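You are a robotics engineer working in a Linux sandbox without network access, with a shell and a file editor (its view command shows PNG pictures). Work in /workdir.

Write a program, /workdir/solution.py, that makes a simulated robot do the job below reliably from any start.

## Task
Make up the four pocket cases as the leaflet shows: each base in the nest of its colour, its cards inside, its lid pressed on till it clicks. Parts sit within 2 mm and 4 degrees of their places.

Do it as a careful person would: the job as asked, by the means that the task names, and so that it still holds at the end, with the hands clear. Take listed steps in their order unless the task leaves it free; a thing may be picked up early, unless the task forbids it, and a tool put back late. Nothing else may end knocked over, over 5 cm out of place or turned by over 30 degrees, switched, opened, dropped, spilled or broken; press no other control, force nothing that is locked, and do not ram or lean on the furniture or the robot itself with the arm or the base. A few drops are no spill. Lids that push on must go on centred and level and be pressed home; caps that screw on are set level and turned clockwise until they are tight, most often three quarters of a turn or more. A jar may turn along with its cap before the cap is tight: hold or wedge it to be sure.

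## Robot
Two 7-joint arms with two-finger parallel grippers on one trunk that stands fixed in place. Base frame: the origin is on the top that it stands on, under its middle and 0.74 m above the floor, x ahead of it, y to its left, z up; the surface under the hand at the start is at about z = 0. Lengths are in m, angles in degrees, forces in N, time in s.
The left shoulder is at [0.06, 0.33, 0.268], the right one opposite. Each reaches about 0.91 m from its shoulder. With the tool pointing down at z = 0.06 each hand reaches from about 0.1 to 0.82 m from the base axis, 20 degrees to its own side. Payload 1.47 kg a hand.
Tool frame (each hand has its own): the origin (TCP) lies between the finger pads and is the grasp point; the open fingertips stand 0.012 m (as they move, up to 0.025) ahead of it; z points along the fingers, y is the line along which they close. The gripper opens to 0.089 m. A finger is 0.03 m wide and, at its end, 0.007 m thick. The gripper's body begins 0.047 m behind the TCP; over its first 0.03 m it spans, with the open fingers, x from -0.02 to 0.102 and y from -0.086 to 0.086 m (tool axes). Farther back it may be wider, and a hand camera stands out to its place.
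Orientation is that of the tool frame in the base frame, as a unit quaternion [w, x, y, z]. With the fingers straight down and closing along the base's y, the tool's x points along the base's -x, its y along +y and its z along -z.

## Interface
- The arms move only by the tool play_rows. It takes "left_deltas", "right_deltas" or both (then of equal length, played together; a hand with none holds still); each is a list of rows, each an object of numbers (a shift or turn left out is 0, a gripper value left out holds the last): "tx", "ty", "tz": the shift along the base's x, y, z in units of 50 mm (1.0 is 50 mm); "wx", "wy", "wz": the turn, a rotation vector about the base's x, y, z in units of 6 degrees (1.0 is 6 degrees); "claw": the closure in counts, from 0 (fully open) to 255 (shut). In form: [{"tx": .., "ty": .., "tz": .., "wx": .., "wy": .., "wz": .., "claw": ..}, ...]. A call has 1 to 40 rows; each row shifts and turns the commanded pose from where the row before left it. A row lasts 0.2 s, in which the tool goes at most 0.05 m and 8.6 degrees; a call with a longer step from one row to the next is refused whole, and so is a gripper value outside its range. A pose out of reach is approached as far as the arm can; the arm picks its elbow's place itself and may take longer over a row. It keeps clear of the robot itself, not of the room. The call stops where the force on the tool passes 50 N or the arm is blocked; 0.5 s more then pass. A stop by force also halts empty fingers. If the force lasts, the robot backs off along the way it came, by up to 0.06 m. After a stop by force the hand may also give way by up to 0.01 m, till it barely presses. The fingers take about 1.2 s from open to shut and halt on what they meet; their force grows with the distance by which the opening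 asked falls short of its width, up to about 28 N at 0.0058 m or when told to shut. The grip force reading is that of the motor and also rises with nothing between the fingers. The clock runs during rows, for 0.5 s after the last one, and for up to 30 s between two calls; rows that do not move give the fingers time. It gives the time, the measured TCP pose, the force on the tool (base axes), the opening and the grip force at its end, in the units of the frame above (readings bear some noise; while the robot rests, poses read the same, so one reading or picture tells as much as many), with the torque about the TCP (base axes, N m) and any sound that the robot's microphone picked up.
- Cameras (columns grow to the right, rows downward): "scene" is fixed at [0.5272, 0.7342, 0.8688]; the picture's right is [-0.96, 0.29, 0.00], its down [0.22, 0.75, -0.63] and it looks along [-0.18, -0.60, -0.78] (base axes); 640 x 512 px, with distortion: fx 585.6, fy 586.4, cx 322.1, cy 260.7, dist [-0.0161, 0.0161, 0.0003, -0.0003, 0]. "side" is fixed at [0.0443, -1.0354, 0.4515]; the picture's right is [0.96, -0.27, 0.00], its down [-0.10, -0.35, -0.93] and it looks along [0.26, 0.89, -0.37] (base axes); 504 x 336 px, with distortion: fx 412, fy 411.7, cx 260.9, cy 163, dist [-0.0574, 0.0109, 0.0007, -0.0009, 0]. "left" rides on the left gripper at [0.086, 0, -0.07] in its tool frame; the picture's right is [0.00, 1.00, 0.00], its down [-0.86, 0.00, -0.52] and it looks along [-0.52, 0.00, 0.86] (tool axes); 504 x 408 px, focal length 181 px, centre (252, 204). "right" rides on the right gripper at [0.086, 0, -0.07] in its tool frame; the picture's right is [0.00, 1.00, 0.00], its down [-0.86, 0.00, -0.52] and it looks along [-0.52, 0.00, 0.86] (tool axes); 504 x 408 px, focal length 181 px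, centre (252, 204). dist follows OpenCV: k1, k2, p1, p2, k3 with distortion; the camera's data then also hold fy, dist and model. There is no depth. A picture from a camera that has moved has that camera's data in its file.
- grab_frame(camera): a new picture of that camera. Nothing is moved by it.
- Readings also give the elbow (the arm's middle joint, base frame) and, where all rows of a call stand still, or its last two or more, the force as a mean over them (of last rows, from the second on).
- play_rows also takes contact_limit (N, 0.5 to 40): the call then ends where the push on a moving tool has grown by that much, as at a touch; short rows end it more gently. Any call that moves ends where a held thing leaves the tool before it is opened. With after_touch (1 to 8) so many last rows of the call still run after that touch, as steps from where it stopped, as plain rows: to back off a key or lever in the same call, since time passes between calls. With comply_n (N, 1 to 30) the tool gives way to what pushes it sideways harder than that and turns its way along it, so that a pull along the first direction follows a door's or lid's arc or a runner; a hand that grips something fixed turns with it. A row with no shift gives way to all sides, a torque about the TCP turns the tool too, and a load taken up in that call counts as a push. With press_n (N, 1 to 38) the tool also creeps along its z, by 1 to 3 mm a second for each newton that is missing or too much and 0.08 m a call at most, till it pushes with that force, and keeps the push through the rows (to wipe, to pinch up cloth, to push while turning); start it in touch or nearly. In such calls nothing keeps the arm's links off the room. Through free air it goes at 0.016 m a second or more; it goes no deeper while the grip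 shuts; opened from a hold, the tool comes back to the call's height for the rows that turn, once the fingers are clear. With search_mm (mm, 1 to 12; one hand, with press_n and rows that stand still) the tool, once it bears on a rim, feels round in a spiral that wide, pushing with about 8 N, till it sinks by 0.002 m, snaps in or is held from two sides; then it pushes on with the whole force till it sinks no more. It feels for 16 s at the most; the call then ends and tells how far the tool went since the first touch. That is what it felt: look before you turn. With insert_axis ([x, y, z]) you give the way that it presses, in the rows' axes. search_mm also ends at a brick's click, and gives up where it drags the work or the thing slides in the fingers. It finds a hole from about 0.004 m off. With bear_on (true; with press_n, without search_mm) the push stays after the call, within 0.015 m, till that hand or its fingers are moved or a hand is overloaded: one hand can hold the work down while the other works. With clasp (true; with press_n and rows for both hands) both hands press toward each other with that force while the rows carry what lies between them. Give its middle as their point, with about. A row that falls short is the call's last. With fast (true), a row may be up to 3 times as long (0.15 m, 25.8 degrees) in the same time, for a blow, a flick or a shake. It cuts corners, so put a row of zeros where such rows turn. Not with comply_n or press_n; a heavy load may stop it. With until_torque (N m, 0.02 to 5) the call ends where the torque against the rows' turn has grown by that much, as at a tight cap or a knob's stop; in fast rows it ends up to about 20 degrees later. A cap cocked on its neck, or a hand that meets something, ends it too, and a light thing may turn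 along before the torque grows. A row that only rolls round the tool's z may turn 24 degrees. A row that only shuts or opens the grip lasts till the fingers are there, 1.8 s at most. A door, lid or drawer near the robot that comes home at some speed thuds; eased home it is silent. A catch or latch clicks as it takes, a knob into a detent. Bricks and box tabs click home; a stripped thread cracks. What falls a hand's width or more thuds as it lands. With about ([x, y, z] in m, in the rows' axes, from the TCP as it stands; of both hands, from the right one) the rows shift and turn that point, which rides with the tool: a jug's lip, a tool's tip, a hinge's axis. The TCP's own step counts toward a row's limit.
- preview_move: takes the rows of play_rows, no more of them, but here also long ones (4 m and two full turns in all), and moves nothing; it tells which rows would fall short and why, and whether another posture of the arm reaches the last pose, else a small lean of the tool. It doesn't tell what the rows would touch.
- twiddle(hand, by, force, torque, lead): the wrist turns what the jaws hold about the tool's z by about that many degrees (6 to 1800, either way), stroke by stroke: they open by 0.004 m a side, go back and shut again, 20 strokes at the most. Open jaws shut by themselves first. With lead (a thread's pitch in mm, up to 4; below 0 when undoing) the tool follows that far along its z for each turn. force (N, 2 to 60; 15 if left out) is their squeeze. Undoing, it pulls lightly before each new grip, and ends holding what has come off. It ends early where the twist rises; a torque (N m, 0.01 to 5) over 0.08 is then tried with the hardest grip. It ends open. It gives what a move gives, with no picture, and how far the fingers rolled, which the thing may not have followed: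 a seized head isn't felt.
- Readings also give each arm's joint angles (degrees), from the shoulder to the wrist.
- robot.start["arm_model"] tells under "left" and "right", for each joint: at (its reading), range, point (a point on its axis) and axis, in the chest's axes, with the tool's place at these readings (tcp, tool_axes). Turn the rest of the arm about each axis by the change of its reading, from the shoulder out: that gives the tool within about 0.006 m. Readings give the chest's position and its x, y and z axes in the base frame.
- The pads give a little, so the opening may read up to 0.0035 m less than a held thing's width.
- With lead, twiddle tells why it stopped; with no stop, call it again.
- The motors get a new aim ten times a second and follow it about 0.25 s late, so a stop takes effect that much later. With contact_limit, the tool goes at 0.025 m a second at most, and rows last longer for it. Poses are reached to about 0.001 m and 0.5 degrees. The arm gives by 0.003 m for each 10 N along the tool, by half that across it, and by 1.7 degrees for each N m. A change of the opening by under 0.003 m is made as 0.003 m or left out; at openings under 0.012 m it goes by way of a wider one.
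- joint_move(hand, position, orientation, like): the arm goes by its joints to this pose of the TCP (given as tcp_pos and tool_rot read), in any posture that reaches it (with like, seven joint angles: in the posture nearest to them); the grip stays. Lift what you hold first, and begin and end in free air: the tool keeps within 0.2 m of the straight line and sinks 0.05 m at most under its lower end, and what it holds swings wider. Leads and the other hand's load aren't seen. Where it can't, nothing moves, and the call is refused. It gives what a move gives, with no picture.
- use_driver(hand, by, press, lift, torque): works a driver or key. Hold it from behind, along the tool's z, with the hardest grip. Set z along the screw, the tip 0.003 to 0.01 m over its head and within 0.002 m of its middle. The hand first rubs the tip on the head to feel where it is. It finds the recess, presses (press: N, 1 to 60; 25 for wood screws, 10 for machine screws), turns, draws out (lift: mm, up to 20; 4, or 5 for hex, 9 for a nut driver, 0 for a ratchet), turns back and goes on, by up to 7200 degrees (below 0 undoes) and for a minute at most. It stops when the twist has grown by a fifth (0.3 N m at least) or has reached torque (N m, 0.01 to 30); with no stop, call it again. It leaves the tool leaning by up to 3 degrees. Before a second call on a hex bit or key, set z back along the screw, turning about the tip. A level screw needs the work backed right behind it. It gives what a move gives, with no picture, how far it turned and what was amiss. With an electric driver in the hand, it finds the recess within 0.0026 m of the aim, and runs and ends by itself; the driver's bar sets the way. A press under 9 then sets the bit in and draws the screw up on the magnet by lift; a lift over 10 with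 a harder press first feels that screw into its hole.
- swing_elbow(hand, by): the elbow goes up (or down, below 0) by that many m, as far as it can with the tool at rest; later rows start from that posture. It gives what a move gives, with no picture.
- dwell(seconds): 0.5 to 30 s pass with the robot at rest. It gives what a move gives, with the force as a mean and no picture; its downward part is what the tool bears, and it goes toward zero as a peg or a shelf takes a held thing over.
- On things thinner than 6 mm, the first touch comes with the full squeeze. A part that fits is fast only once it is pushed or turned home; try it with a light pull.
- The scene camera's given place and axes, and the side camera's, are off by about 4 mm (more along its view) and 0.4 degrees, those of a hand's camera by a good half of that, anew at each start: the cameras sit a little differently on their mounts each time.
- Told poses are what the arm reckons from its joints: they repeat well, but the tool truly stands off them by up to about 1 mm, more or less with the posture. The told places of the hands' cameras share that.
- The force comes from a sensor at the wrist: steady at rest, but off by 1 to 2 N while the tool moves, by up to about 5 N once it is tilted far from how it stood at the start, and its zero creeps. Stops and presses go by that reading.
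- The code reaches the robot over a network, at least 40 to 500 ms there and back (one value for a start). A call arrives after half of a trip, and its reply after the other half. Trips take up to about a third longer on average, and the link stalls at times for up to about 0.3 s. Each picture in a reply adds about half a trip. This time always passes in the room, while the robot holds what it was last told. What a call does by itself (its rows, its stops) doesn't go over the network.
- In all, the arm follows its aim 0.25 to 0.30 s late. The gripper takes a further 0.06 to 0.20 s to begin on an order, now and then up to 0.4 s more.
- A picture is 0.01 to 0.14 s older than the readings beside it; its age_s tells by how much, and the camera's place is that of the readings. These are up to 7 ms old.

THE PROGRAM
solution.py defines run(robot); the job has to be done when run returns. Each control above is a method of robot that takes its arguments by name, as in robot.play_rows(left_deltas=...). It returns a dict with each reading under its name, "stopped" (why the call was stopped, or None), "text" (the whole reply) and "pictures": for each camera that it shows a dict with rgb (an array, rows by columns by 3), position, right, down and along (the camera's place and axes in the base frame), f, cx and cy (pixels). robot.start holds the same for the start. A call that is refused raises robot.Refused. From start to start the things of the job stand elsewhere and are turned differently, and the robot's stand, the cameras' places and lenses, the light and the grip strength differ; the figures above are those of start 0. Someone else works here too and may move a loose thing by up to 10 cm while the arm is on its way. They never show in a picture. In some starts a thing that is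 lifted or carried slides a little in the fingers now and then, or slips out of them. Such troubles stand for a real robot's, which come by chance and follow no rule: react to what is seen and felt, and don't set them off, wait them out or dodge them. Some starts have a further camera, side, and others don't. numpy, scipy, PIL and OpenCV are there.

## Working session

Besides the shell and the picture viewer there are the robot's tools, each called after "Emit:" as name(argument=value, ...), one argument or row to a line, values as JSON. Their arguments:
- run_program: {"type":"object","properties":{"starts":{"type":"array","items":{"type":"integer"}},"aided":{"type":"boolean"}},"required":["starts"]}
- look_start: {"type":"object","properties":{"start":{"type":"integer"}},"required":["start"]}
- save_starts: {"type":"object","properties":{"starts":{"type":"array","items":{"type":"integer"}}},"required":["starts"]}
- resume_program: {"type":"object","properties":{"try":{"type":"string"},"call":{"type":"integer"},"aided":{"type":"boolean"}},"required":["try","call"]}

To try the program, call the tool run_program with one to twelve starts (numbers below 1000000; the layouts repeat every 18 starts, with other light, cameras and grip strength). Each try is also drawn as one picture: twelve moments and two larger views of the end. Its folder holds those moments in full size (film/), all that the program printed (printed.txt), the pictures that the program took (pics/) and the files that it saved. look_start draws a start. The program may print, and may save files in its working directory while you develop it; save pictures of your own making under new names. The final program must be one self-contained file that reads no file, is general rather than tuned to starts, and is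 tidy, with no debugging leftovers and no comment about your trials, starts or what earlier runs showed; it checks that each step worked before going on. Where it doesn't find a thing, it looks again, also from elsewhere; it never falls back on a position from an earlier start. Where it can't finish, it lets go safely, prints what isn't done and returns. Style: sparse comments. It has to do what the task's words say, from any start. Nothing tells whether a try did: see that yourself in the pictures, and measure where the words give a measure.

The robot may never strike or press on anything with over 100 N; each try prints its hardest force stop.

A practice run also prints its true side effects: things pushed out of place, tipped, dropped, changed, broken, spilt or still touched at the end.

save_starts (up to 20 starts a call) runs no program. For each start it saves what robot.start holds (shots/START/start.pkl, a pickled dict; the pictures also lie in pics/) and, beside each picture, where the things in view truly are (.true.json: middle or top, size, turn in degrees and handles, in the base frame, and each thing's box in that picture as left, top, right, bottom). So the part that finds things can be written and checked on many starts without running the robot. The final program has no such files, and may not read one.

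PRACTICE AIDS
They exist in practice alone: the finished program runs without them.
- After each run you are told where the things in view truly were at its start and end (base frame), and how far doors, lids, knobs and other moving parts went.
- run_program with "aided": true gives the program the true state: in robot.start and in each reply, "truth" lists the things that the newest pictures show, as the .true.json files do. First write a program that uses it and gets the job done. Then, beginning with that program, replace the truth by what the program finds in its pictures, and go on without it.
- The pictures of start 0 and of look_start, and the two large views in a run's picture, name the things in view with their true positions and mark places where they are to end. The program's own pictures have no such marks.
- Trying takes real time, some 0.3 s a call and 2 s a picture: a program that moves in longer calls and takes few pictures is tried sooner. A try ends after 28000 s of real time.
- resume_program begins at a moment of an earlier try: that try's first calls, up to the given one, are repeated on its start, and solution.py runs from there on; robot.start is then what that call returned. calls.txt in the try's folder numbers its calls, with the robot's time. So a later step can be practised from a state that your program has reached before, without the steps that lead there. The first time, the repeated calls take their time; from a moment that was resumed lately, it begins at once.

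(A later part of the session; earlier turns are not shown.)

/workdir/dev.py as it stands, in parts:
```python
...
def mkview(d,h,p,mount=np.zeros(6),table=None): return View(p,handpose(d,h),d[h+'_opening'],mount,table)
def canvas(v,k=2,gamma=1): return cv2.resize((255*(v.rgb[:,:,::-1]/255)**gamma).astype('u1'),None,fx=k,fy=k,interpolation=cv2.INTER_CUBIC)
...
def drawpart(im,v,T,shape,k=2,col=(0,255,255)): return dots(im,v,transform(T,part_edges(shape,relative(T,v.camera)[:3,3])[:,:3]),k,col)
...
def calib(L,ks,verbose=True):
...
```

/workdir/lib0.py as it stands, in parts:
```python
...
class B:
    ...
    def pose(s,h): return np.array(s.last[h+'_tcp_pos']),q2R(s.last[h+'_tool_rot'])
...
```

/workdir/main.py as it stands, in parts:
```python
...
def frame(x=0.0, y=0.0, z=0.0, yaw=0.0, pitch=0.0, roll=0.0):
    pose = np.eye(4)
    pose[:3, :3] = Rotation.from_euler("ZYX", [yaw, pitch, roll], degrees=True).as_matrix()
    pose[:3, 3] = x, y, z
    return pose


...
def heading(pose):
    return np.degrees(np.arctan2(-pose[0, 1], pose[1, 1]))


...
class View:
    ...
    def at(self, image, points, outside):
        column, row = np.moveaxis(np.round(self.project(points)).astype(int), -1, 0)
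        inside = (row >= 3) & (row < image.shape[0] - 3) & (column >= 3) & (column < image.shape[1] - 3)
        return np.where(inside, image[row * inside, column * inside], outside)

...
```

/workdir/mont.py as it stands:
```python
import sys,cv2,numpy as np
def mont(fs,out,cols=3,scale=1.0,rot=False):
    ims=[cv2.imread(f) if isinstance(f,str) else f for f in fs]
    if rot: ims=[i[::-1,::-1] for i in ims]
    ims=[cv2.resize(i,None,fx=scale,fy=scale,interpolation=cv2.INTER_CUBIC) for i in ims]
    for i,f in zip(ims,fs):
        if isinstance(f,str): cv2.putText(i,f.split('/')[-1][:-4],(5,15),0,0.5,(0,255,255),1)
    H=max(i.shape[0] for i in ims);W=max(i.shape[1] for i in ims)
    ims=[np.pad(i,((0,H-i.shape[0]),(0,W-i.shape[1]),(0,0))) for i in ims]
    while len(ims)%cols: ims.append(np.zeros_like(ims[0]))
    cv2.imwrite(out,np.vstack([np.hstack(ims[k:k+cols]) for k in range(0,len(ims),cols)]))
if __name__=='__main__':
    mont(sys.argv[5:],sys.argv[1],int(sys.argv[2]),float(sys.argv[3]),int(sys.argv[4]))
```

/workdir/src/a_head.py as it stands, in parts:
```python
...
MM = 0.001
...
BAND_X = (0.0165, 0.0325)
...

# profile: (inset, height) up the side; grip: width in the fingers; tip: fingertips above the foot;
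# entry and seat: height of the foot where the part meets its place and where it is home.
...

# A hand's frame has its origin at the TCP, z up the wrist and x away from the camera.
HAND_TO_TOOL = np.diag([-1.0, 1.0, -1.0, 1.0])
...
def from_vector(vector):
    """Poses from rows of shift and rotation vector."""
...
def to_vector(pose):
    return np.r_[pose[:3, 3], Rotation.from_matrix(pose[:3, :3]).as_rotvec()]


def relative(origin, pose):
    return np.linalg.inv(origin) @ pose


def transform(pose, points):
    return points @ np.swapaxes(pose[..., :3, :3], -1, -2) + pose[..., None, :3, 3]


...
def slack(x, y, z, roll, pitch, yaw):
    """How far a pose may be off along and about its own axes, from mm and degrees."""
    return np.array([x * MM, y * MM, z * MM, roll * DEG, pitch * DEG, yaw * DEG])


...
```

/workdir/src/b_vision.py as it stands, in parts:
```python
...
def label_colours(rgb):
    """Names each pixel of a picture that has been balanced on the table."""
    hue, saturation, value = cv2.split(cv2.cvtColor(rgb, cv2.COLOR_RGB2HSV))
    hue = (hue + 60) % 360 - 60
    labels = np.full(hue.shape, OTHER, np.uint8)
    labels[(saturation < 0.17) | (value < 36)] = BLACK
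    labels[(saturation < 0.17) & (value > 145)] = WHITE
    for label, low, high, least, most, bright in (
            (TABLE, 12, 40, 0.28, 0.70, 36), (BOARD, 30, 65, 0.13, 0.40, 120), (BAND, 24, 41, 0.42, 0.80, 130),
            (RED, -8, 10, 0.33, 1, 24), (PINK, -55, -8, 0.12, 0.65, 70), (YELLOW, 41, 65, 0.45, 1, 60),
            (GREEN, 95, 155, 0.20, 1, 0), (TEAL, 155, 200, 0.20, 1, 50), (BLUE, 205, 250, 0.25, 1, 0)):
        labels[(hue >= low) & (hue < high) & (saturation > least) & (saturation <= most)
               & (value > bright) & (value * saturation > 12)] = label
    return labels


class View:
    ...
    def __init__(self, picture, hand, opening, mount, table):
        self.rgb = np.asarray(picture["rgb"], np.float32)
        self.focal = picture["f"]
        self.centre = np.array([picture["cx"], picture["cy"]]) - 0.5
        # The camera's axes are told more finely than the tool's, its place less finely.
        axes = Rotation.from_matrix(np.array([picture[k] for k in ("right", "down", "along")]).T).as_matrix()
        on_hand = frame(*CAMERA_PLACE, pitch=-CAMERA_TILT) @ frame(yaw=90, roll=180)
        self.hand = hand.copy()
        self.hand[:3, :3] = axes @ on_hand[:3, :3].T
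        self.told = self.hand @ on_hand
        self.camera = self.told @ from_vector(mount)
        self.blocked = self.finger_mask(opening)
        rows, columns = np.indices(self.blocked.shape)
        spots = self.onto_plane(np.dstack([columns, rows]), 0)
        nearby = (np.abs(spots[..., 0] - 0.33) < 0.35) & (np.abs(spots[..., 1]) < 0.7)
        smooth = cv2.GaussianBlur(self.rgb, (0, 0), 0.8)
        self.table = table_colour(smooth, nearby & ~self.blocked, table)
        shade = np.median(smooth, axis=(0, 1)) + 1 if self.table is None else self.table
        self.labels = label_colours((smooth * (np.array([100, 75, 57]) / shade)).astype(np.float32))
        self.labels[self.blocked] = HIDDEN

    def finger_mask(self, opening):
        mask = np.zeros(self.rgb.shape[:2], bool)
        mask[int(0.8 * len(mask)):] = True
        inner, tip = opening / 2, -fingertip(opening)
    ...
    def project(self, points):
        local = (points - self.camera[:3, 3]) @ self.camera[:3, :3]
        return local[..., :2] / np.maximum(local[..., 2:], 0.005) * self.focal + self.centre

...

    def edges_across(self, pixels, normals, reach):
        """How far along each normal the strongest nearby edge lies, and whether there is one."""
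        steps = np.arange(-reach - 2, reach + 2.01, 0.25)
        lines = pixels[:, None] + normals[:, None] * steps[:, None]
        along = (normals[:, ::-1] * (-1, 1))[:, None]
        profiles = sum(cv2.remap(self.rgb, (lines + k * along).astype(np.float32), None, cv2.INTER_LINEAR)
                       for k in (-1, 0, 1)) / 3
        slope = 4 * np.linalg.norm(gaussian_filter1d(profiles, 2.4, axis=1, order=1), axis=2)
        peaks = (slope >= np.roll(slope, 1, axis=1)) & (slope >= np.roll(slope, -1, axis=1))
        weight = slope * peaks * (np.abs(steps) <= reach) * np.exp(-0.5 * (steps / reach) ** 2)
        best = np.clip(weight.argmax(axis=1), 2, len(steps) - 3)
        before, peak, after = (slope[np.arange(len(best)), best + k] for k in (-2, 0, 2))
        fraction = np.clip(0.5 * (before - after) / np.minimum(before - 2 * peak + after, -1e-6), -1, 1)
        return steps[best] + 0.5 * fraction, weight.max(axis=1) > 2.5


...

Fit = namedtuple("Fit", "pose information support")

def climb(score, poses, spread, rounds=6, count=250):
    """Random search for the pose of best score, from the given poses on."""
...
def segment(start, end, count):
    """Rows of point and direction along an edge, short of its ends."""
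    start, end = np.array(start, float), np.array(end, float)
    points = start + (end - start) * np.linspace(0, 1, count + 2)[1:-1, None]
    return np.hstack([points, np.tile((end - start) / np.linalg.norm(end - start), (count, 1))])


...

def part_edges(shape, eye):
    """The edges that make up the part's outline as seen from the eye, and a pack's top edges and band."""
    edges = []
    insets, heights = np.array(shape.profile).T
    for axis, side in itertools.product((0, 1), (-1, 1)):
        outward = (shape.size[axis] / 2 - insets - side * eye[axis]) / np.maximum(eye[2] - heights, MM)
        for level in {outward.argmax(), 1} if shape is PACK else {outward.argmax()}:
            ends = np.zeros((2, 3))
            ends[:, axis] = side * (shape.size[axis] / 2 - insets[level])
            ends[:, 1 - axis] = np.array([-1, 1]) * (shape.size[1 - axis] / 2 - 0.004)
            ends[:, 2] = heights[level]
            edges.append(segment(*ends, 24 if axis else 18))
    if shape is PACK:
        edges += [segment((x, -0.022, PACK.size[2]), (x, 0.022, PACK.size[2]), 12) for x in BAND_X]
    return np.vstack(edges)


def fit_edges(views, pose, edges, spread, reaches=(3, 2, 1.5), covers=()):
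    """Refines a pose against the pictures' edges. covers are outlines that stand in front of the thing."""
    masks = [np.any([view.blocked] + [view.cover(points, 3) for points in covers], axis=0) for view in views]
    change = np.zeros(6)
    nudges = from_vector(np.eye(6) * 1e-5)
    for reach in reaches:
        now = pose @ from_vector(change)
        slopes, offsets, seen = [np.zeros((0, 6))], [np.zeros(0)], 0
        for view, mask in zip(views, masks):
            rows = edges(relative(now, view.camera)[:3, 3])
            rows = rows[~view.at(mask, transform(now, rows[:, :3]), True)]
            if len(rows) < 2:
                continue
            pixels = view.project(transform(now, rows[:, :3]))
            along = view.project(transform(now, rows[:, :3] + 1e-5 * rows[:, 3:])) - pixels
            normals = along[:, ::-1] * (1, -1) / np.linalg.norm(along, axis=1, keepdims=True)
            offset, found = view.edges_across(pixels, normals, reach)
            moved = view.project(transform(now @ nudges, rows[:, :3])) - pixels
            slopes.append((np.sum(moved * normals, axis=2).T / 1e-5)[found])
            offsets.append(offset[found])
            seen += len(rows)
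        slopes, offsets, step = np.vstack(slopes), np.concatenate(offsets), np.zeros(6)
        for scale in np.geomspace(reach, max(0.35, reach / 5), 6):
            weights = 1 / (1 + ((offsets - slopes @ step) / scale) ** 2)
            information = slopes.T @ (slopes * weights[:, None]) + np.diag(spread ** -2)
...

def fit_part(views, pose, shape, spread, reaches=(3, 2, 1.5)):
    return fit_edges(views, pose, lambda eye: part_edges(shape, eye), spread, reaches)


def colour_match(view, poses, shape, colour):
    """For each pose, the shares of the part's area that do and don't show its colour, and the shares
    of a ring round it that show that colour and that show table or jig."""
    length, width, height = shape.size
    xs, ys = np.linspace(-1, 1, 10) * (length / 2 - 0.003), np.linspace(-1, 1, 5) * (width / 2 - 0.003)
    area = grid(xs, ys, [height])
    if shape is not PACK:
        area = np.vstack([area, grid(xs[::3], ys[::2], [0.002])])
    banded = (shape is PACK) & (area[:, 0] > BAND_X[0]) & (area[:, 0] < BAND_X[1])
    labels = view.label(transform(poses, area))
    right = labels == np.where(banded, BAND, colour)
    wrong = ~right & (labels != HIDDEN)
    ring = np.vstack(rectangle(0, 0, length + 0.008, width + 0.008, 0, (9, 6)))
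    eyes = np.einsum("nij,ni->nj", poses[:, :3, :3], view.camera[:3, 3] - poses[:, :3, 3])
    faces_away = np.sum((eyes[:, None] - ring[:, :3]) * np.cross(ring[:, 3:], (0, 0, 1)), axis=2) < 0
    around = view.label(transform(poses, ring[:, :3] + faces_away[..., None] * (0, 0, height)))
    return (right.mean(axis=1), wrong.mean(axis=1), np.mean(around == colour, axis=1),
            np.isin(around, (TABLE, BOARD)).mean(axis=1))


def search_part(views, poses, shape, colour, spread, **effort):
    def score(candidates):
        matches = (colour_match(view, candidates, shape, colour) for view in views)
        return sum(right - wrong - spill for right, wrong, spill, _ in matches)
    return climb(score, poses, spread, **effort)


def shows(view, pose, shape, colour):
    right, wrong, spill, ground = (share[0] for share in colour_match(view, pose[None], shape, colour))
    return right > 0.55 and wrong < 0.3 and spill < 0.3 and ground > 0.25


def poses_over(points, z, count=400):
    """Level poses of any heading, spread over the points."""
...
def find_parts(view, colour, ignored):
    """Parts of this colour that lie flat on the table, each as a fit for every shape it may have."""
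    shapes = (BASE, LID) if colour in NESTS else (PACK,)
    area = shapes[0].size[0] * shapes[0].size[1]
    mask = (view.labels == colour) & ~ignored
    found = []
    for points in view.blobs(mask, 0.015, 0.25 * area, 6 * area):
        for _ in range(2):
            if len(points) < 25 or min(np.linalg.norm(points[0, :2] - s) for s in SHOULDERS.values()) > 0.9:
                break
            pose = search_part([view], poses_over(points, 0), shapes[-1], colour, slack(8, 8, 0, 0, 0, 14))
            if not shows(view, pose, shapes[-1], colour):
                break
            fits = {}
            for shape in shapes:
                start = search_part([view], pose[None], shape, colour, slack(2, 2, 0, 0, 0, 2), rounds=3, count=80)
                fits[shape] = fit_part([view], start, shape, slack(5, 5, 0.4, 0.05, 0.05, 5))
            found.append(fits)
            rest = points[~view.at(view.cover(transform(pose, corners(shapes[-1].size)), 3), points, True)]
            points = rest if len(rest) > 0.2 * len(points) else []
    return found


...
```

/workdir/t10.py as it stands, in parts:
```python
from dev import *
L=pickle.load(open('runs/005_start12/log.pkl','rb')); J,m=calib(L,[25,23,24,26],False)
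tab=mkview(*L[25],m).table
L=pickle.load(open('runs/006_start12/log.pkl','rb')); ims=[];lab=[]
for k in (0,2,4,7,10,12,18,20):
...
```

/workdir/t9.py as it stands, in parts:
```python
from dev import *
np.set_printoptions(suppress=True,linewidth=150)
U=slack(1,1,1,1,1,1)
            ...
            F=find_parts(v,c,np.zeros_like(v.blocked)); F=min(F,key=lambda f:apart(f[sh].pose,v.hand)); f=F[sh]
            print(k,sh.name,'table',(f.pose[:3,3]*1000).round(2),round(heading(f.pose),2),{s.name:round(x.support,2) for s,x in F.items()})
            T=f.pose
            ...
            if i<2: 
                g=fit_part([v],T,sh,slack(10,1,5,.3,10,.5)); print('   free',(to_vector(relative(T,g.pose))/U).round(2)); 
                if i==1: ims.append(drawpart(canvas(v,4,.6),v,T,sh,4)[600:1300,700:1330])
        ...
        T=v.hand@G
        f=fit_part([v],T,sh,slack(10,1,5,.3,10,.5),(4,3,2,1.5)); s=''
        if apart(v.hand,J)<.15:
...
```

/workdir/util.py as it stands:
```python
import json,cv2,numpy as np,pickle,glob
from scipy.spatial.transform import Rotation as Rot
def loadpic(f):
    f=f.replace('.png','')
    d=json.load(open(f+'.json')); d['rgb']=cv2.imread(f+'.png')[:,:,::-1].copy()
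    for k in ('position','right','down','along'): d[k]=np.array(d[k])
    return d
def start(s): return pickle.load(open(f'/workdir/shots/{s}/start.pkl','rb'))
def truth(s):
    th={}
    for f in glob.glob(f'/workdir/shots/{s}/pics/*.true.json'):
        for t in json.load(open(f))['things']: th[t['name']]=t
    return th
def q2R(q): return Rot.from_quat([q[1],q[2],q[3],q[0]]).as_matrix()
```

View /workdir/a.png

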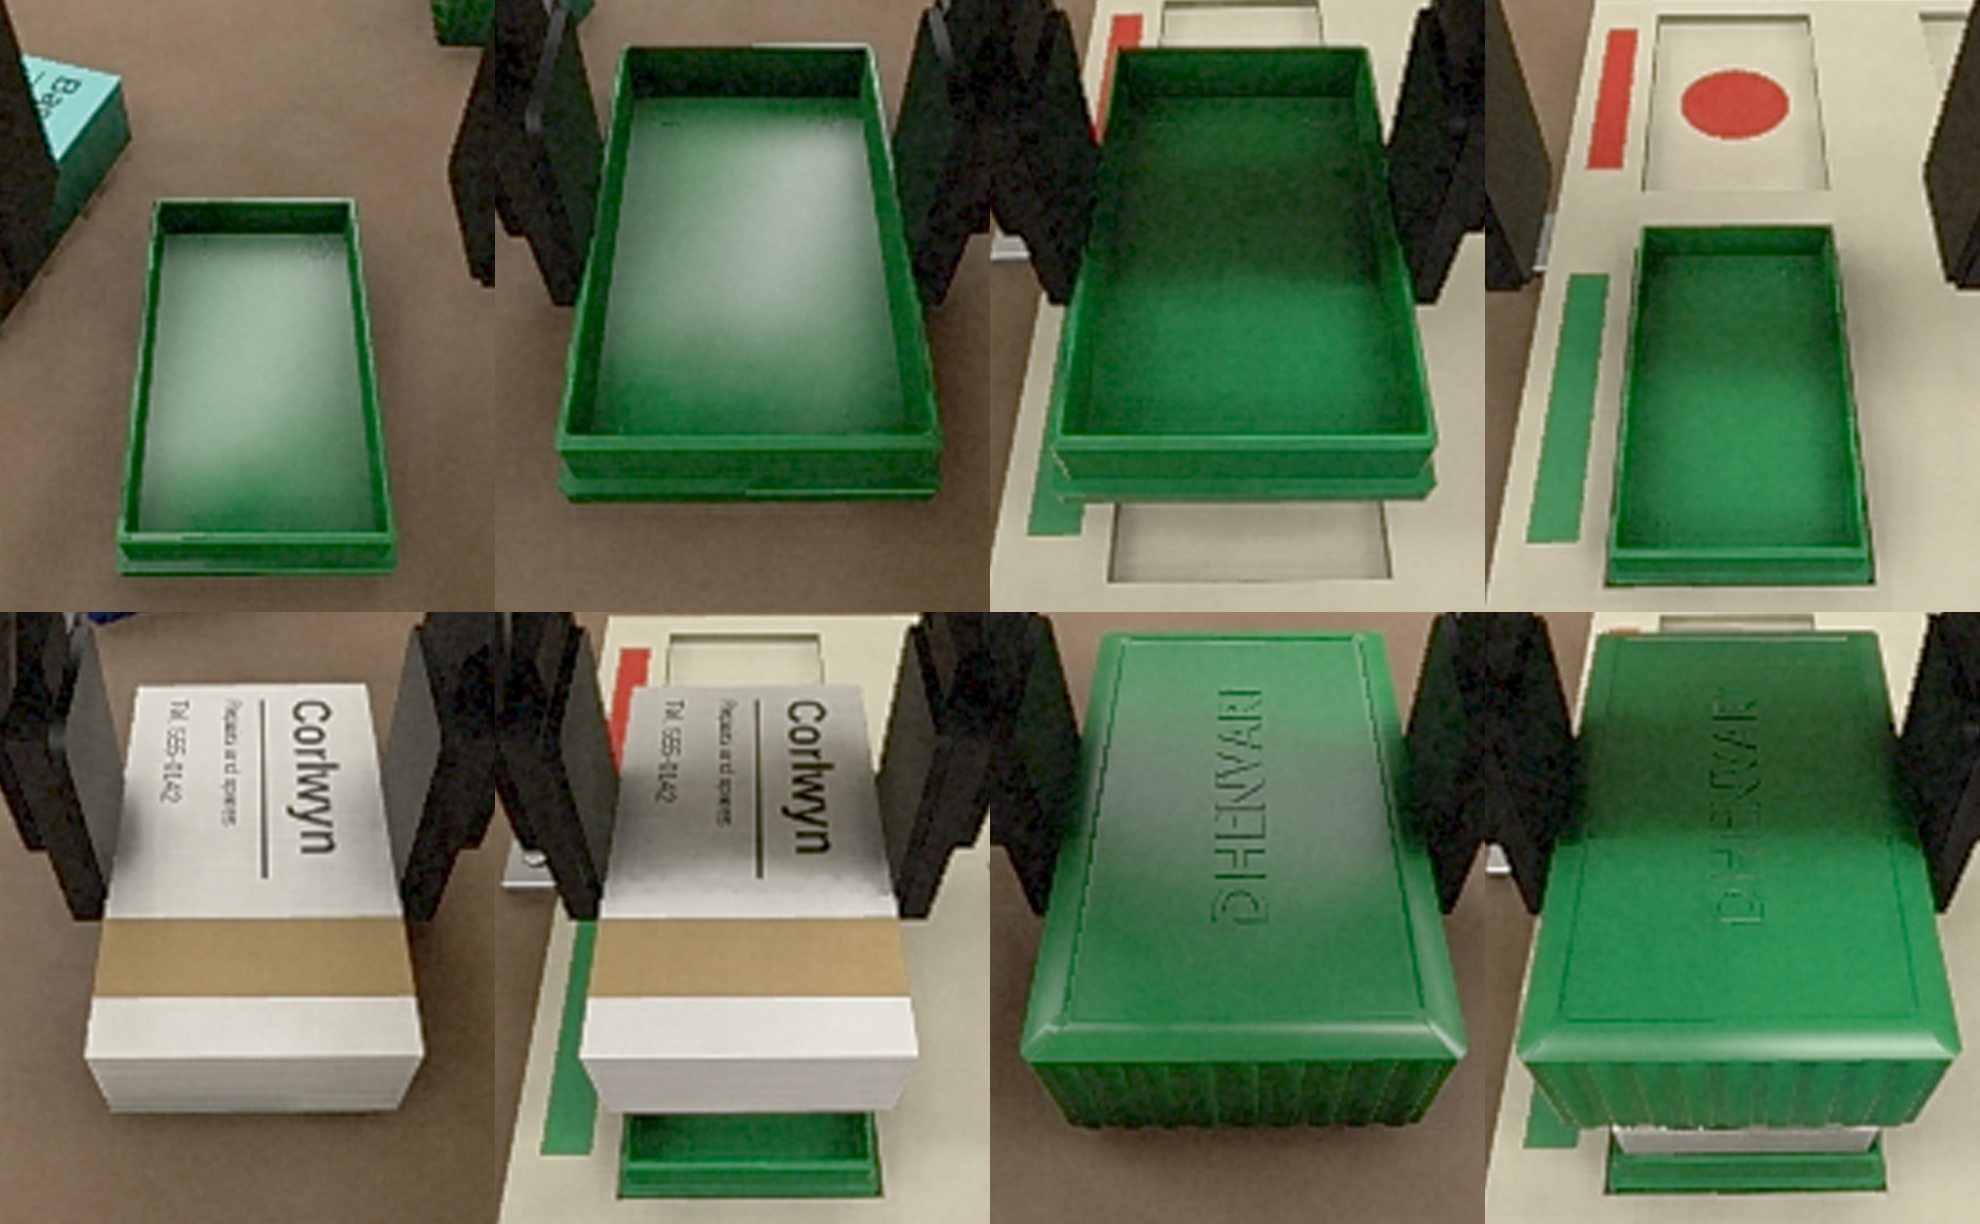

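View /workdir/b.png

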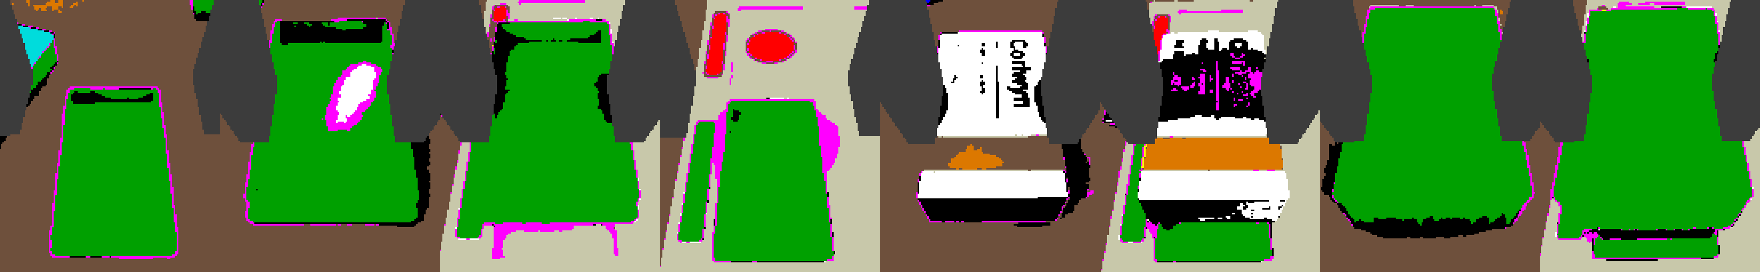

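```bash
cd /workdir; python3 - <<'E'
s=open('src/b_vision.py').read()
s=s.replace("(BAND, 24, 41, 0.42, 0.80, 130)","(BAND, 29, 41, 0.42, 0.80, 105)").replace("value * saturation > 12","value * saturation > 9")
s=s.replace('''        self.labels[self.blocked] = HIDDEN
''','''        self.labels[self.blocked] = HIDDEN
        across, down = (cv2.Sobel(np.sqrt(smooth + 4), cv2.CV_32F, dx, 1 - dx) for dx in (1, 0))
        self.gradients = np.dstack([np.sum(a * b, axis=2) * ~self.blocked
                                    for a, b in ((across, across), (across, down), (down, down))])
''')
s=s.replace('''    def edges_across(''','''    def normals(self, pose, rows):
        pixels = self.project(transform(pose, rows[:, :3]))
        along = self.project(transform(pose, rows[:, :3] + 1e-5 * rows[:, 3:])) - pixels
        return along[:, ::-1] * (1, -1) / np.linalg.norm(along, axis=1, keepdims=True)

    def edge_strength(self, points, normals):
        """From 0 to 1, how plainly the picture shows an edge with that normal at each point."""
        gradients = cv2.remap(self.gradients, self.project(points).astype(np.float32), None, cv2.INTER_LINEAR)
        nx, ny = normals.T
        slope = np.sqrt(np.abs(np.sum(gradients * np.c_[nx * nx, 2 * nx * ny, ny * ny], axis=-1)))
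        return slope / (slope + 6)

    def edges_across(''')
s=s.replace('''            along = view.project(transform(now, rows[:, :3] + 1e-5 * rows[:, 3:])) - pixels
            normals = along[:, ::-1] * (1, -1) / np.linalg.norm(along, axis=1, keepdims=True)
''','''            normals = view.normals(now, rows)
''')
a=s.index('def part_edges'); b=s.index('def fit_edges')
s=s[:a]+'''def part_edges(shape, eye):
    """The part's outline as seen from the eye, and the plain edges within it."""
    edges = []
    insets, heights = np.array(shape.profile).T
    for axis, side in itertools.product((0, 1), (-1, 1)):
        beyond = side * eye[axis] - shape.size[axis] / 2
        levels = [shape.profile[np.argmax((-beyond - insets) / np.maximum(eye[2] - heights, MM))]]
        slant = beyond / max(eye[2], MM)
        if slant > 0.1:
            levels.append(shape.near_edge)
        elif slant < -0.25 and shape.far_edge:
            levels.append(shape.far_edge)
        for inset, height in levels:
            ends = np.full((2, 3), float(height))
            ends[:, axis] = side * (shape.size[axis] / 2 - inset)
            ends[:, 1 - axis] = np.array([-1, 1]) * (shape.size[1 - axis] / 2 - 0.004)
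            edges.append(segment(*ends, (24 if axis else 18) // (1 if (inset, height) == levels[0] else 2)))
    if shape is PACK:
        edges += [segment((x, -0.022, PACK.size[2]), (x, 0.022, PACK.size[2]), 12) for x in BAND_X]
    return np.vstack(edges)


'''+s[b:]
a=s.index('def fit_part'); b=s.index('def colour_match')
s=s[:a]+s[b:]
s=s.replace("wrong = ~right & (labels != HIDDEN)","wrong = ~right & ~np.isin(labels, (HIDDEN, OTHER, BLACK, WHITE))")
a=s.index('def search_part'); b=s.index('def shows')
s=s[:a]+'''def colour_score(views, poses, shape, colour):
    matches = (colour_match(view, poses, shape, colour) for view in views)
    return sum(0.5 * right - wrong - spill for right, wrong, spill, _ in matches) / len(views)


def fit_part(views, pose, shape, colour, spread, effort=300):
    """Searches round the pose for the best match of edges and colour, and refines it."""
    rows = [part_edges(shape, relative(pose, view.camera)[:3, 3]) for view in views]
    normals = [view.normals(pose, edges) for view, edges in zip(views, rows)]

    def score(poses):
        strength = np.mean([view.edge_strength(transform(poses, edges[:, :3]), across).mean(axis=1)
                            for view, edges, across in zip(views, rows, normals)], axis=0)
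        return strength + 0.3 * colour_score(views, poses, shape, colour)

    changes = np.random.default_rng(0).normal(size=(4 * effort, 6)) * spread
    changes *= np.linspace(0, 1, len(changes))[:, None] ** 0.5
    best = climb(score, pose @ from_vector(changes), 0.3 * spread, 5, effort)
    fit = fit_edges(views, pose, lambda eye: part_edges(shape, eye), spread, (1.5, 1.25, 1),
                    change=to_vector(relative(pose, best)))
    return fit._replace(score=score(fit.pose[None])[0])


'''+s[b:]
s=s.replace('Fit = namedtuple("Fit", "pose information support")','Fit = namedtuple("Fit", "pose information support score", defaults=(0,))')
s=s.replace("reaches=(3, 2, 1.5), covers=()):","reaches=(3, 2, 1.5), covers=(), change=(0, 0, 0, 0, 0, 0)):").replace("    change = np.zeros(6)\n","    change = np.array(change, float)\n")
s=s.replace("return right > 0.55 and wrong < 0.3 and spill < 0.3 and ground > 0.25","return right > 0.5 and wrong < 0.25 and spill < 0.3 and ground > 0.25")
s=s.replace('''            pose = search_part([view], poses_over(points, 0), shapes[-1], colour, slack(8, 8, 0, 0, 0, 14))
''','''            pose = climb(lambda poses: colour_score([view], poses, shapes[-1], colour),
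                         poses_over(points, 0), slack(8, 8, 0, 0, 0, 14))
''')
a=s.index('            fits = {}'); b=s.index('            rest = ')
s=s[:a]+'''            found.append({shape: fit_part([view], pose, shape, colour, slack(5, 4, 0.3, 0.03, 0.03, 3), 120)
                          for shape in shapes})
'''+s[b:]
open('src/b_vision.py','w').write(s)
s=open('src/a_head.py').read()
a=s.index('# profile:'); b=s.index("# A hand's frame")
s=s[:a]+'''# profile: (inset, height) up the side, and likewise the edges that show within the outline on a near
# and a far side; grip: width in the fingers; tip: height of the fingertips above the foot;
# entry and seat: height of the foot where the part meets its place and where it is home.
Shape = namedtuple("Shape", "name size profile near_edge far_edge grip tip entry seat")
BASE = Shape("base", (0.099, 0.059, 0.017), ((0, 0), (0, 0.005), (0.002, 0.016), (0.0025, 0.017)),
             (0.0035, 0.017), (0.0035, 0.0045), grip=0.055, tip=0.0075, entry=0.014, seat=0.010)
PACK = Shape("card pack", (0.090, 0.050, 0.022), ((0, 0), (0, 0.022)),
             (0, 0.022), None, grip=0.050, tip=0.0145, entry=0.027, seat=0.0145)
LID = Shape("lid", (0.099, 0.059, 0.025), ((0, 0), (0, 0.022), (0.001, 0.024), (0.003, 0.025)),
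            (0, 0.022), None, grip=0.059, tip=0.008, entry=0.027, seat=0.015)

'''+s[b:]
open('src/a_head.py','w').write(s)
s=open('t9.py').read()
s=s.replace("fit_part([v],T,sh,slack(10,1,5,.3,10,.5))","fit_part([v],T,sh,c,slack(8,.5,4,.3,6,.4))").replace("fit_part([v],T,sh,slack(10,1,5,.3,10,.5),(4,3,2,1.5))","fit_part([v],T,sh,c,slack(8,.5,4,.3,6,.4))").replace("round(x.support,2)","(round(x.support,2),round(x.score,2))")
s=s.replace("np.set_printoptions(suppress=True,linewidth=150)","np.set_printoptions(suppress=True,linewidth=150,legacy='1.25')")
s=s.replace("if i<3:","if i<2:")
open('t9.py','w').write(s)
E
time python3 t9.py
```

```text
0 base table [289.89 434.96  -0.1 ] 104.16 {'base': (0.77, 0.72), 'lid': (0.5, 0.44)}
   free [ 3.43 -0.22 -7.27  0.05 -4.87 -0.29]
1 base table [290.23 435.72  -0.47] 104.06 {'base': (0.8, 0.76), 'lid': (0.51, 0.4)}
   free [ 2.   -0.29 -3.21 -0.01 -2.73 -0.18]
2 inhand [ 0.98  0.13 -1.61  0.05 -1.46 -0.06] 0.74
3 inhand [ 0.44  0.15 -0.82  0.08 -0.62 -0.05] 0.74
4 inhand [ 2.7  -0.26 -4.38  0.03 -4.2   0.01] 0.7 jig [-0.12 -0.57 -0.26  0.01  0.    0.02] 0.96 rel [ 4.01  0.03 40.39  0.78 -4.15  0.07]
5 inhand [-0.19  0.03 -3.02  0.   -4.96 -0.01] 0.6 jig [-0.04 -0.36 -0.74 -0.07  0.09  0.02] 0.93 rel [ 0.17 -0.21  4.81  0.36 -4.92  0.08]
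6 inhand [ 0.97 -0.02 -1.18  0.04 -0.65 -0.01] 0.71 jig [-0.18 -0.41 -0.51 -0.08  0.09 -0.01] 0.92 rel [ 1.62 -0.28 -1.87  0.35 -0.53  0.1 ]
7 inhand [-0.65 -0.04  1.01  0.01  1.7   0.04] 0.82 jig [ 0.09 -0.14 -0.4   0.02 -0.01  0.01] 0.95 rel [-0.73  0.11  1.4  -0.01  1.71  0.03]
8 card pack table [428.09 362.14  -0.08] -95.69 {'card pack': (0.8, 0.79)}
   free [-1.58  0.02 -0.07 -0.    2.35  0.01]
9 card pack table [410.69 389.38   0.01] 174.11 {'card pack': (0.57, 0.33)}
   free [-0.15 -0.17 -1.23  0.07 -1.72 -0.  ]
10 inhand [-9.91 -0.17 -0.49  0.11 -2.99  0.02] 0.46
11 inhand [-9.96 -0.21 -0.51  0.11 -2.59  0.04] 0.49
12 inhand [-9.73 -0.24 -0.91  0.1  -3.06  0.02] 0.37 jig [-0.14 -0.19 -0.39  0.07 -0.02  0.02] 0.84 rel [ 22.87   9.52  39.71   1.91   2.45 -89.82]
13 inhand [-17.24  -0.2   -1.05   0.08  -2.93   0.01] 0.46 jig [ 0.09 -0.65 -0.25 -0.    0.    0.03] 0.87 rel [ 24.27   1.91  15.56   2.08   2.39 -89.81]
14 inhand [-17.08  -0.13  -1.04   0.05  -3.41  -0.  ] 0.5 jig [-0.21 -0.64 -0.46 -0.09  0.09  0.  ] 0.89 rel [ 24.02   2.04  -0.36   2.7    2.72 -89.78]
15 inhand [-3.26  0.06 -4.42 -0.    4.86  0.02] 0.77 jig [-0.13 -0.13 -0.18 -0.01  0.02  0.03] 0.95 rel [ 3.41  0.09 -4.24  0.02 -4.88 -0.01]
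16 lid table [362.74 630.23  -0.2 ] 11.16 {'base': (0.62, 0.59), 'lid': (0.8, 0.72)}
   free [ 0.35  0.   -0.2   0.    0.79 -0.02]
17 lid table [362.66 629.8    0.04] 11.09 {'base': (0.49, 0.45), 'lid': (0.65, 0.67)}
   free [-0.77 -0.19  0.57 -0.01  2.14  0.29]
18 inhand [-1.42  0.37  1.24  0.    2.67 -0.07] 0.61
19 inhand [-0.91  0.59  0.69 -0.02  2.32 -0.1 ] 0.66
20 inhand [-1.31  0.35  1.75 -0.03  2.26  0.05] 0.74 jig [-0.08 -0.52 -0.42  0.02  0.03 -0.01] 0.95 rel [-2.15 -0.48 42.07 -0.12  2.24 -0.48]
21 inhand [-6.34  0.25  1.58 -0.04 -2.61  0.14] 0.72 jig [-0.09 -0.84 -0.36  0.    0.    0.02] 0.95 rel [-7.09 -1.74 22.89 -0.01 -2.44 -0.39]
22 inhand [-1.3   1.54  0.16 -0.13 -0.16  0.01] 0.73 jig [-0.03 -0.61 -0.4  -0.11  0.1   0.02] 0.92 rel [-1.69 -0.56  1.6  -0.01 -0.15 -0.5 ]
23 inhand [-1.4   1.53  0.16 -0.13 -0.26 -0.  ] 0.75 jig [-0.03 -0.63 -0.46 -0.11  0.1   0.03] 0.93 rel [-1.72 -0.64  1.65  0.01 -0.2  -0.51]
24 inhand [-1.14  1.53  0.15 -0.1  -0.14 -0.06] 0.76 jig [-0.13 -0.29 -0.69 -0.1   0.09  0.01] 0.92 rel [-1.56 -0.59  1.07  0.03 -0.08 -0.53]
25 inhand [-1.46  0.24  2.81 -0.07 -2.68  0.19] 0.66 jig [-0.14 -0.43 -0.68 -0.09  0.08 -0.  ] 0.92 rel [ 0.43 -2.34 -2.18  0.07 -2.84 -0.06]
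26 inhand [-2.61  0.15  2.74 -0.01  1.84 -0.17] 0.79 jig [-0.16 -0.4  -0.28 -0.    0.01  0.01] 0.95 rel [-2.45  0.55  3.01 -0.01  1.83 -0.18]
real	0m4.952s
user	0m4.723s
sys	0m0.356s
```

View /workdir/a.png

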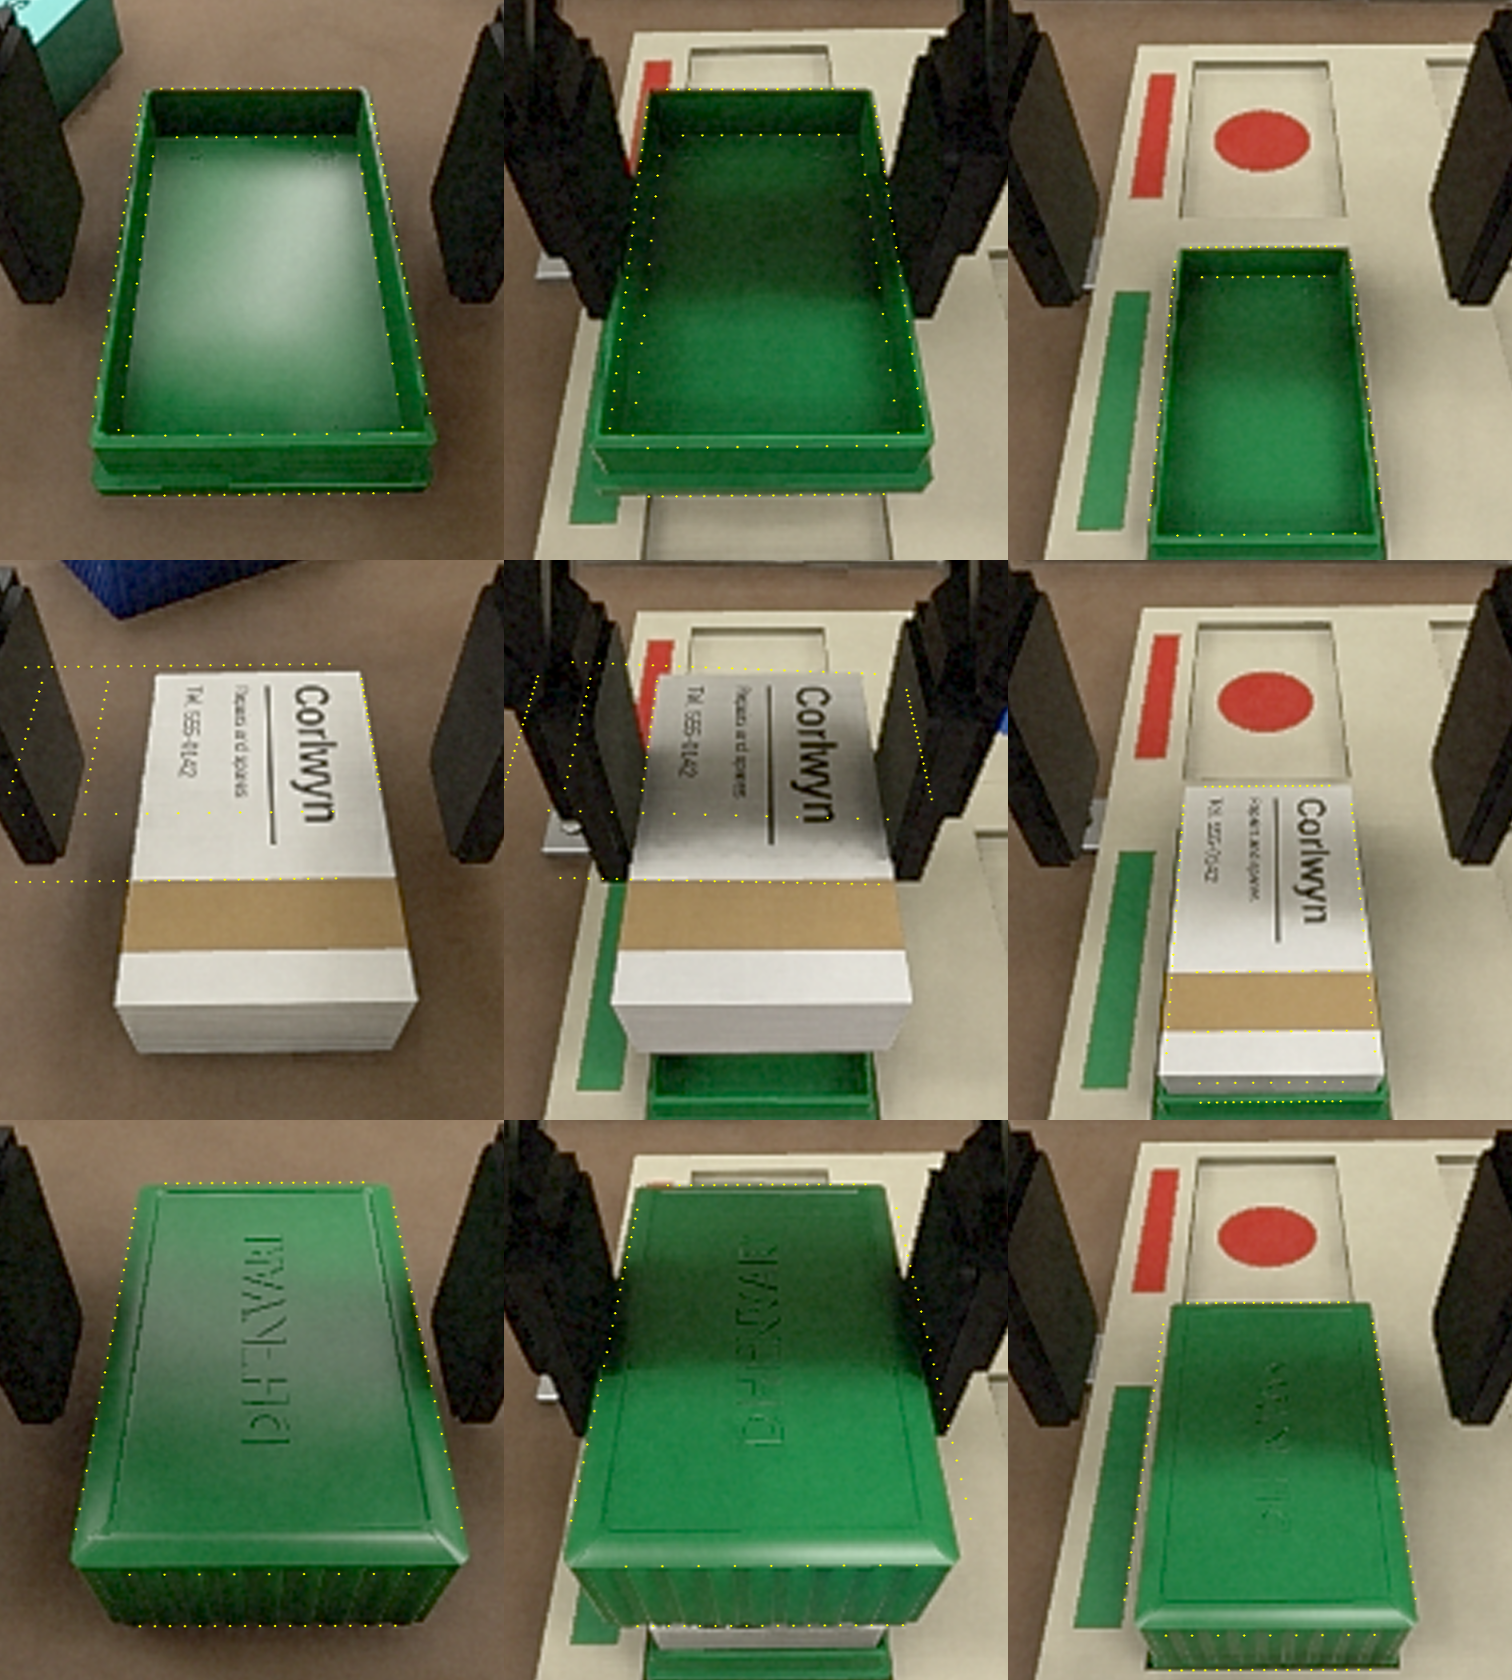

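```bash
cd /workdir; cat > dims.py <<'E'
from dev import *
import main
np.set_printoptions(suppress=True,linewidth=170,legacy='1.25')
def mkshape(sh,d):
    d=np.array(d)*MM
    if sh.name=='base':
        return sh._replace(size=(d[0],d[1],.017),profile=((0,d[8]),(0,.005),(d[2],d[3])),near_edge=(d[4],d[5]),far_edge=(d[6],d[7]))
    if sh.name=='lid':
        return sh._replace(size=(d[0],d[1],.025),profile=((d[7],0),(0,d[2]),(d[3],d[4])),near_edge=(d[5],d[6]))
    s=sh._replace(size=(d[0],d[1],d[2]),profile=((0,0),(0,d[2])),near_edge=(0,d[2])); main.PACK=s; main.BAND_X=(d[3],d[4]); return s
def fitdims(sh,groups,d0,sig,reaches=(2.5,2,1.5,1,1),show=None):
    """groups: list of (views, pose)"""
    d=np.array(d0,float); nv=sum(len(g[0]) for g in groups); X=np.zeros((len(groups),3)); Y=np.zeros((nv,3))
    for r in reaches:
        rowsA=[];b=[];k=0; nd=len(d); N=nd+3*len(groups)+3*nv
        for gi,(vs,T0) in enumerate(groups):
            for v in vs:
                def pose(x,y): return frame(*y*MM)@T0@frame(x[0]*MM,x[1]*MM,0,x[2])
                T=pose(X[gi],Y[k]); eye=relative(T,v.camera)[:3,3]; E=part_edges(mkshape(sh,d),eye)
                ok=~v.at(v.blocked,transform(T,E[:,:3]),True); px=v.project(transform(T,E[:,:3])); n=v.normals(T,E)
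                off,found=v.edges_across(px,n,r); ok&=found; A=np.zeros((len(E),N))
                f=lambda T,E:np.sum((v.project(transform(T,E[:,:3]))-px)*n,1)/1e-3
                for i in range(nd):
                    E2=part_edges(mkshape(sh,d+np.eye(nd)[i]*1e-3),eye)
                    if E2.shape==E.shape: A[:,i]=np.where(abs(f(T,E2))<20,f(T,E2),0)
                for i in range(3):
                    A[:,nd+3*gi+i]=f(pose(X[gi]+np.eye(3)[i]*1e-3,Y[k]),E); A[:,nd+3*len(groups)+3*k+i]=f(pose(X[gi],Y[k]+np.eye(3)[i]*1e-3),E)
                rowsA.append(A[ok]); b.append(off[ok]); k+=1
        A=np.vstack(rowsA); b=np.concatenate(b); P=np.r_[np.array(sig,float)**-2,np.ones(X.size)*.01,np.ones(Y.size)/.25**2]; cur=np.r_[d-d0,X.ravel(),Y.ravel()]; st=np.zeros(N)
        for sc in np.geomspace(r,.35,6):
            w=1/(1+((b-A@st)/sc)**2); H=A.T@(A*w[:,None])+np.diag(P); st=np.linalg.solve(H,A.T@(w*b)-P*cur)
        d+=st[:nd]; X+=st[nd:nd+X.size].reshape(-1,3); Y+=st[nd+X.size:].reshape(-1,3)
    print(sh.name,d.round(2),'sd',np.sqrt(np.diag(np.linalg.inv(H)))[:nd].round(2),'med',np.median(abs(b-A@st)).round(2),'Y',Y.std(0).round(2))
    ims=[];k=0;S=mkshape(sh,d)
    for gi,(vs,T0) in enumerate(groups):
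        for v in vs:
            T=frame(*Y[k]*MM)@T0@frame(X[gi,0]*MM,X[gi,1]*MM,0,X[gi,2]); k+=1
            u=np.clip(v.project(T[:3,3]+[0,0,.01]),80,[420,325]).astype(int)*4; ims.append(drawpart(canvas(v,4,.6),v,T,S,4)[u[1]-300:u[1]+300,u[0]-300:u[0]+300])
    return ims
if __name__=='__main__':
    L=pickle.load(open('runs/005_start12/log.pkl','rb')); M={'left':calib(L,[25,23,24,26],False)[1],'right':calib(L,range(4),False)[1]}
    L6=pickle.load(open('runs/006_start12/log.pkl','rb'))
    tab={h:mkview(*L[k],M[h]).table for h,k in(('left',25),('right',0))}
    def G(L,ks,x,y,yaw,sh,c):
        vs=[mkview(*L[k],M[L[k][1]],tab[L[k][1]]) for k in ks]; T=fit_part(vs,frame(x,y,0,yaw+90),sh,c,slack(1.5,1.5,.01,.01,.01,1)).pose; print(T[:2,3],heading(T)); return vs,T
    a=fitdims(BASE,[G(L,[5,6,7,8,9,10],.556,-.323,-89,BASE,RED),G(L6,[0,1],.29,.435,14,BASE,GREEN)],[99,59,1.8,16.5,3.5,17,3.5,4.5,0],[1,1,2,2,2,.5,2,2,.3])
    b=fitdims(LID,[G(L,[13,14,15,16],.423,.524,-64,LID,BLUE),G(L,[17,18,19],.362,.629,101,LID,GREEN),G(L6,[16,17],.362,.629,101,LID,GREEN)],[99,59,22,2,24.5,0,21.5,0],[1,1,2,2,2,.5,2,1])
    c=fitdims(PACK,[G(L,[22,15,13],.428,.365,174,PACK,WHITE),G(L6,[8,9],.428,.365,174,PACK,WHITE)],[90,50,22,15,31],[1,1,1,3,3])
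    mont([a[0],a[3],a[6],a[7],b[0],b[5],b[7],b[8],c[0],c[1],c[3],c[4]],'a.png',4,.8,True)
E
python3 dims.py
```

```text
[ 0.55535614 -0.32363949] 1.254081140805462
[0.29004084 0.43547501] 104.03258027922367
base [98.41 58.5   2.12 16.86  3.73 17.01  3.97  5.47  0.14] sd [0.31 0.27 0.14 0.17 0.12 0.21 0.19 0.21 0.26] med 0.21 Y [0.16 0.15 0.14]
[0.42388588 0.52394975] 26.109607919225212
[0.36194008 0.62920276] -169.0484929433367
[0.3627211  0.62996392] -168.79062343692735
lid [98.3  58.35 23.08  3.06 25.    1.02 21.17  0.27] sd [0.35 0.22 0.35 0.72 0.28 0.2  0.28 0.16] med 0.15 Y [0.19 0.11 0.07]
[0.42752677 0.36449779] -95.75788493095108
[0.42810356 0.3621894 ] -95.81271141096067
card pack [92.3  50.1  21.76 18.   33.69] sd [0.29 0.14 0.21 0.15 0.16] med 0.09 Y [0.02 0.19 0.07]
```

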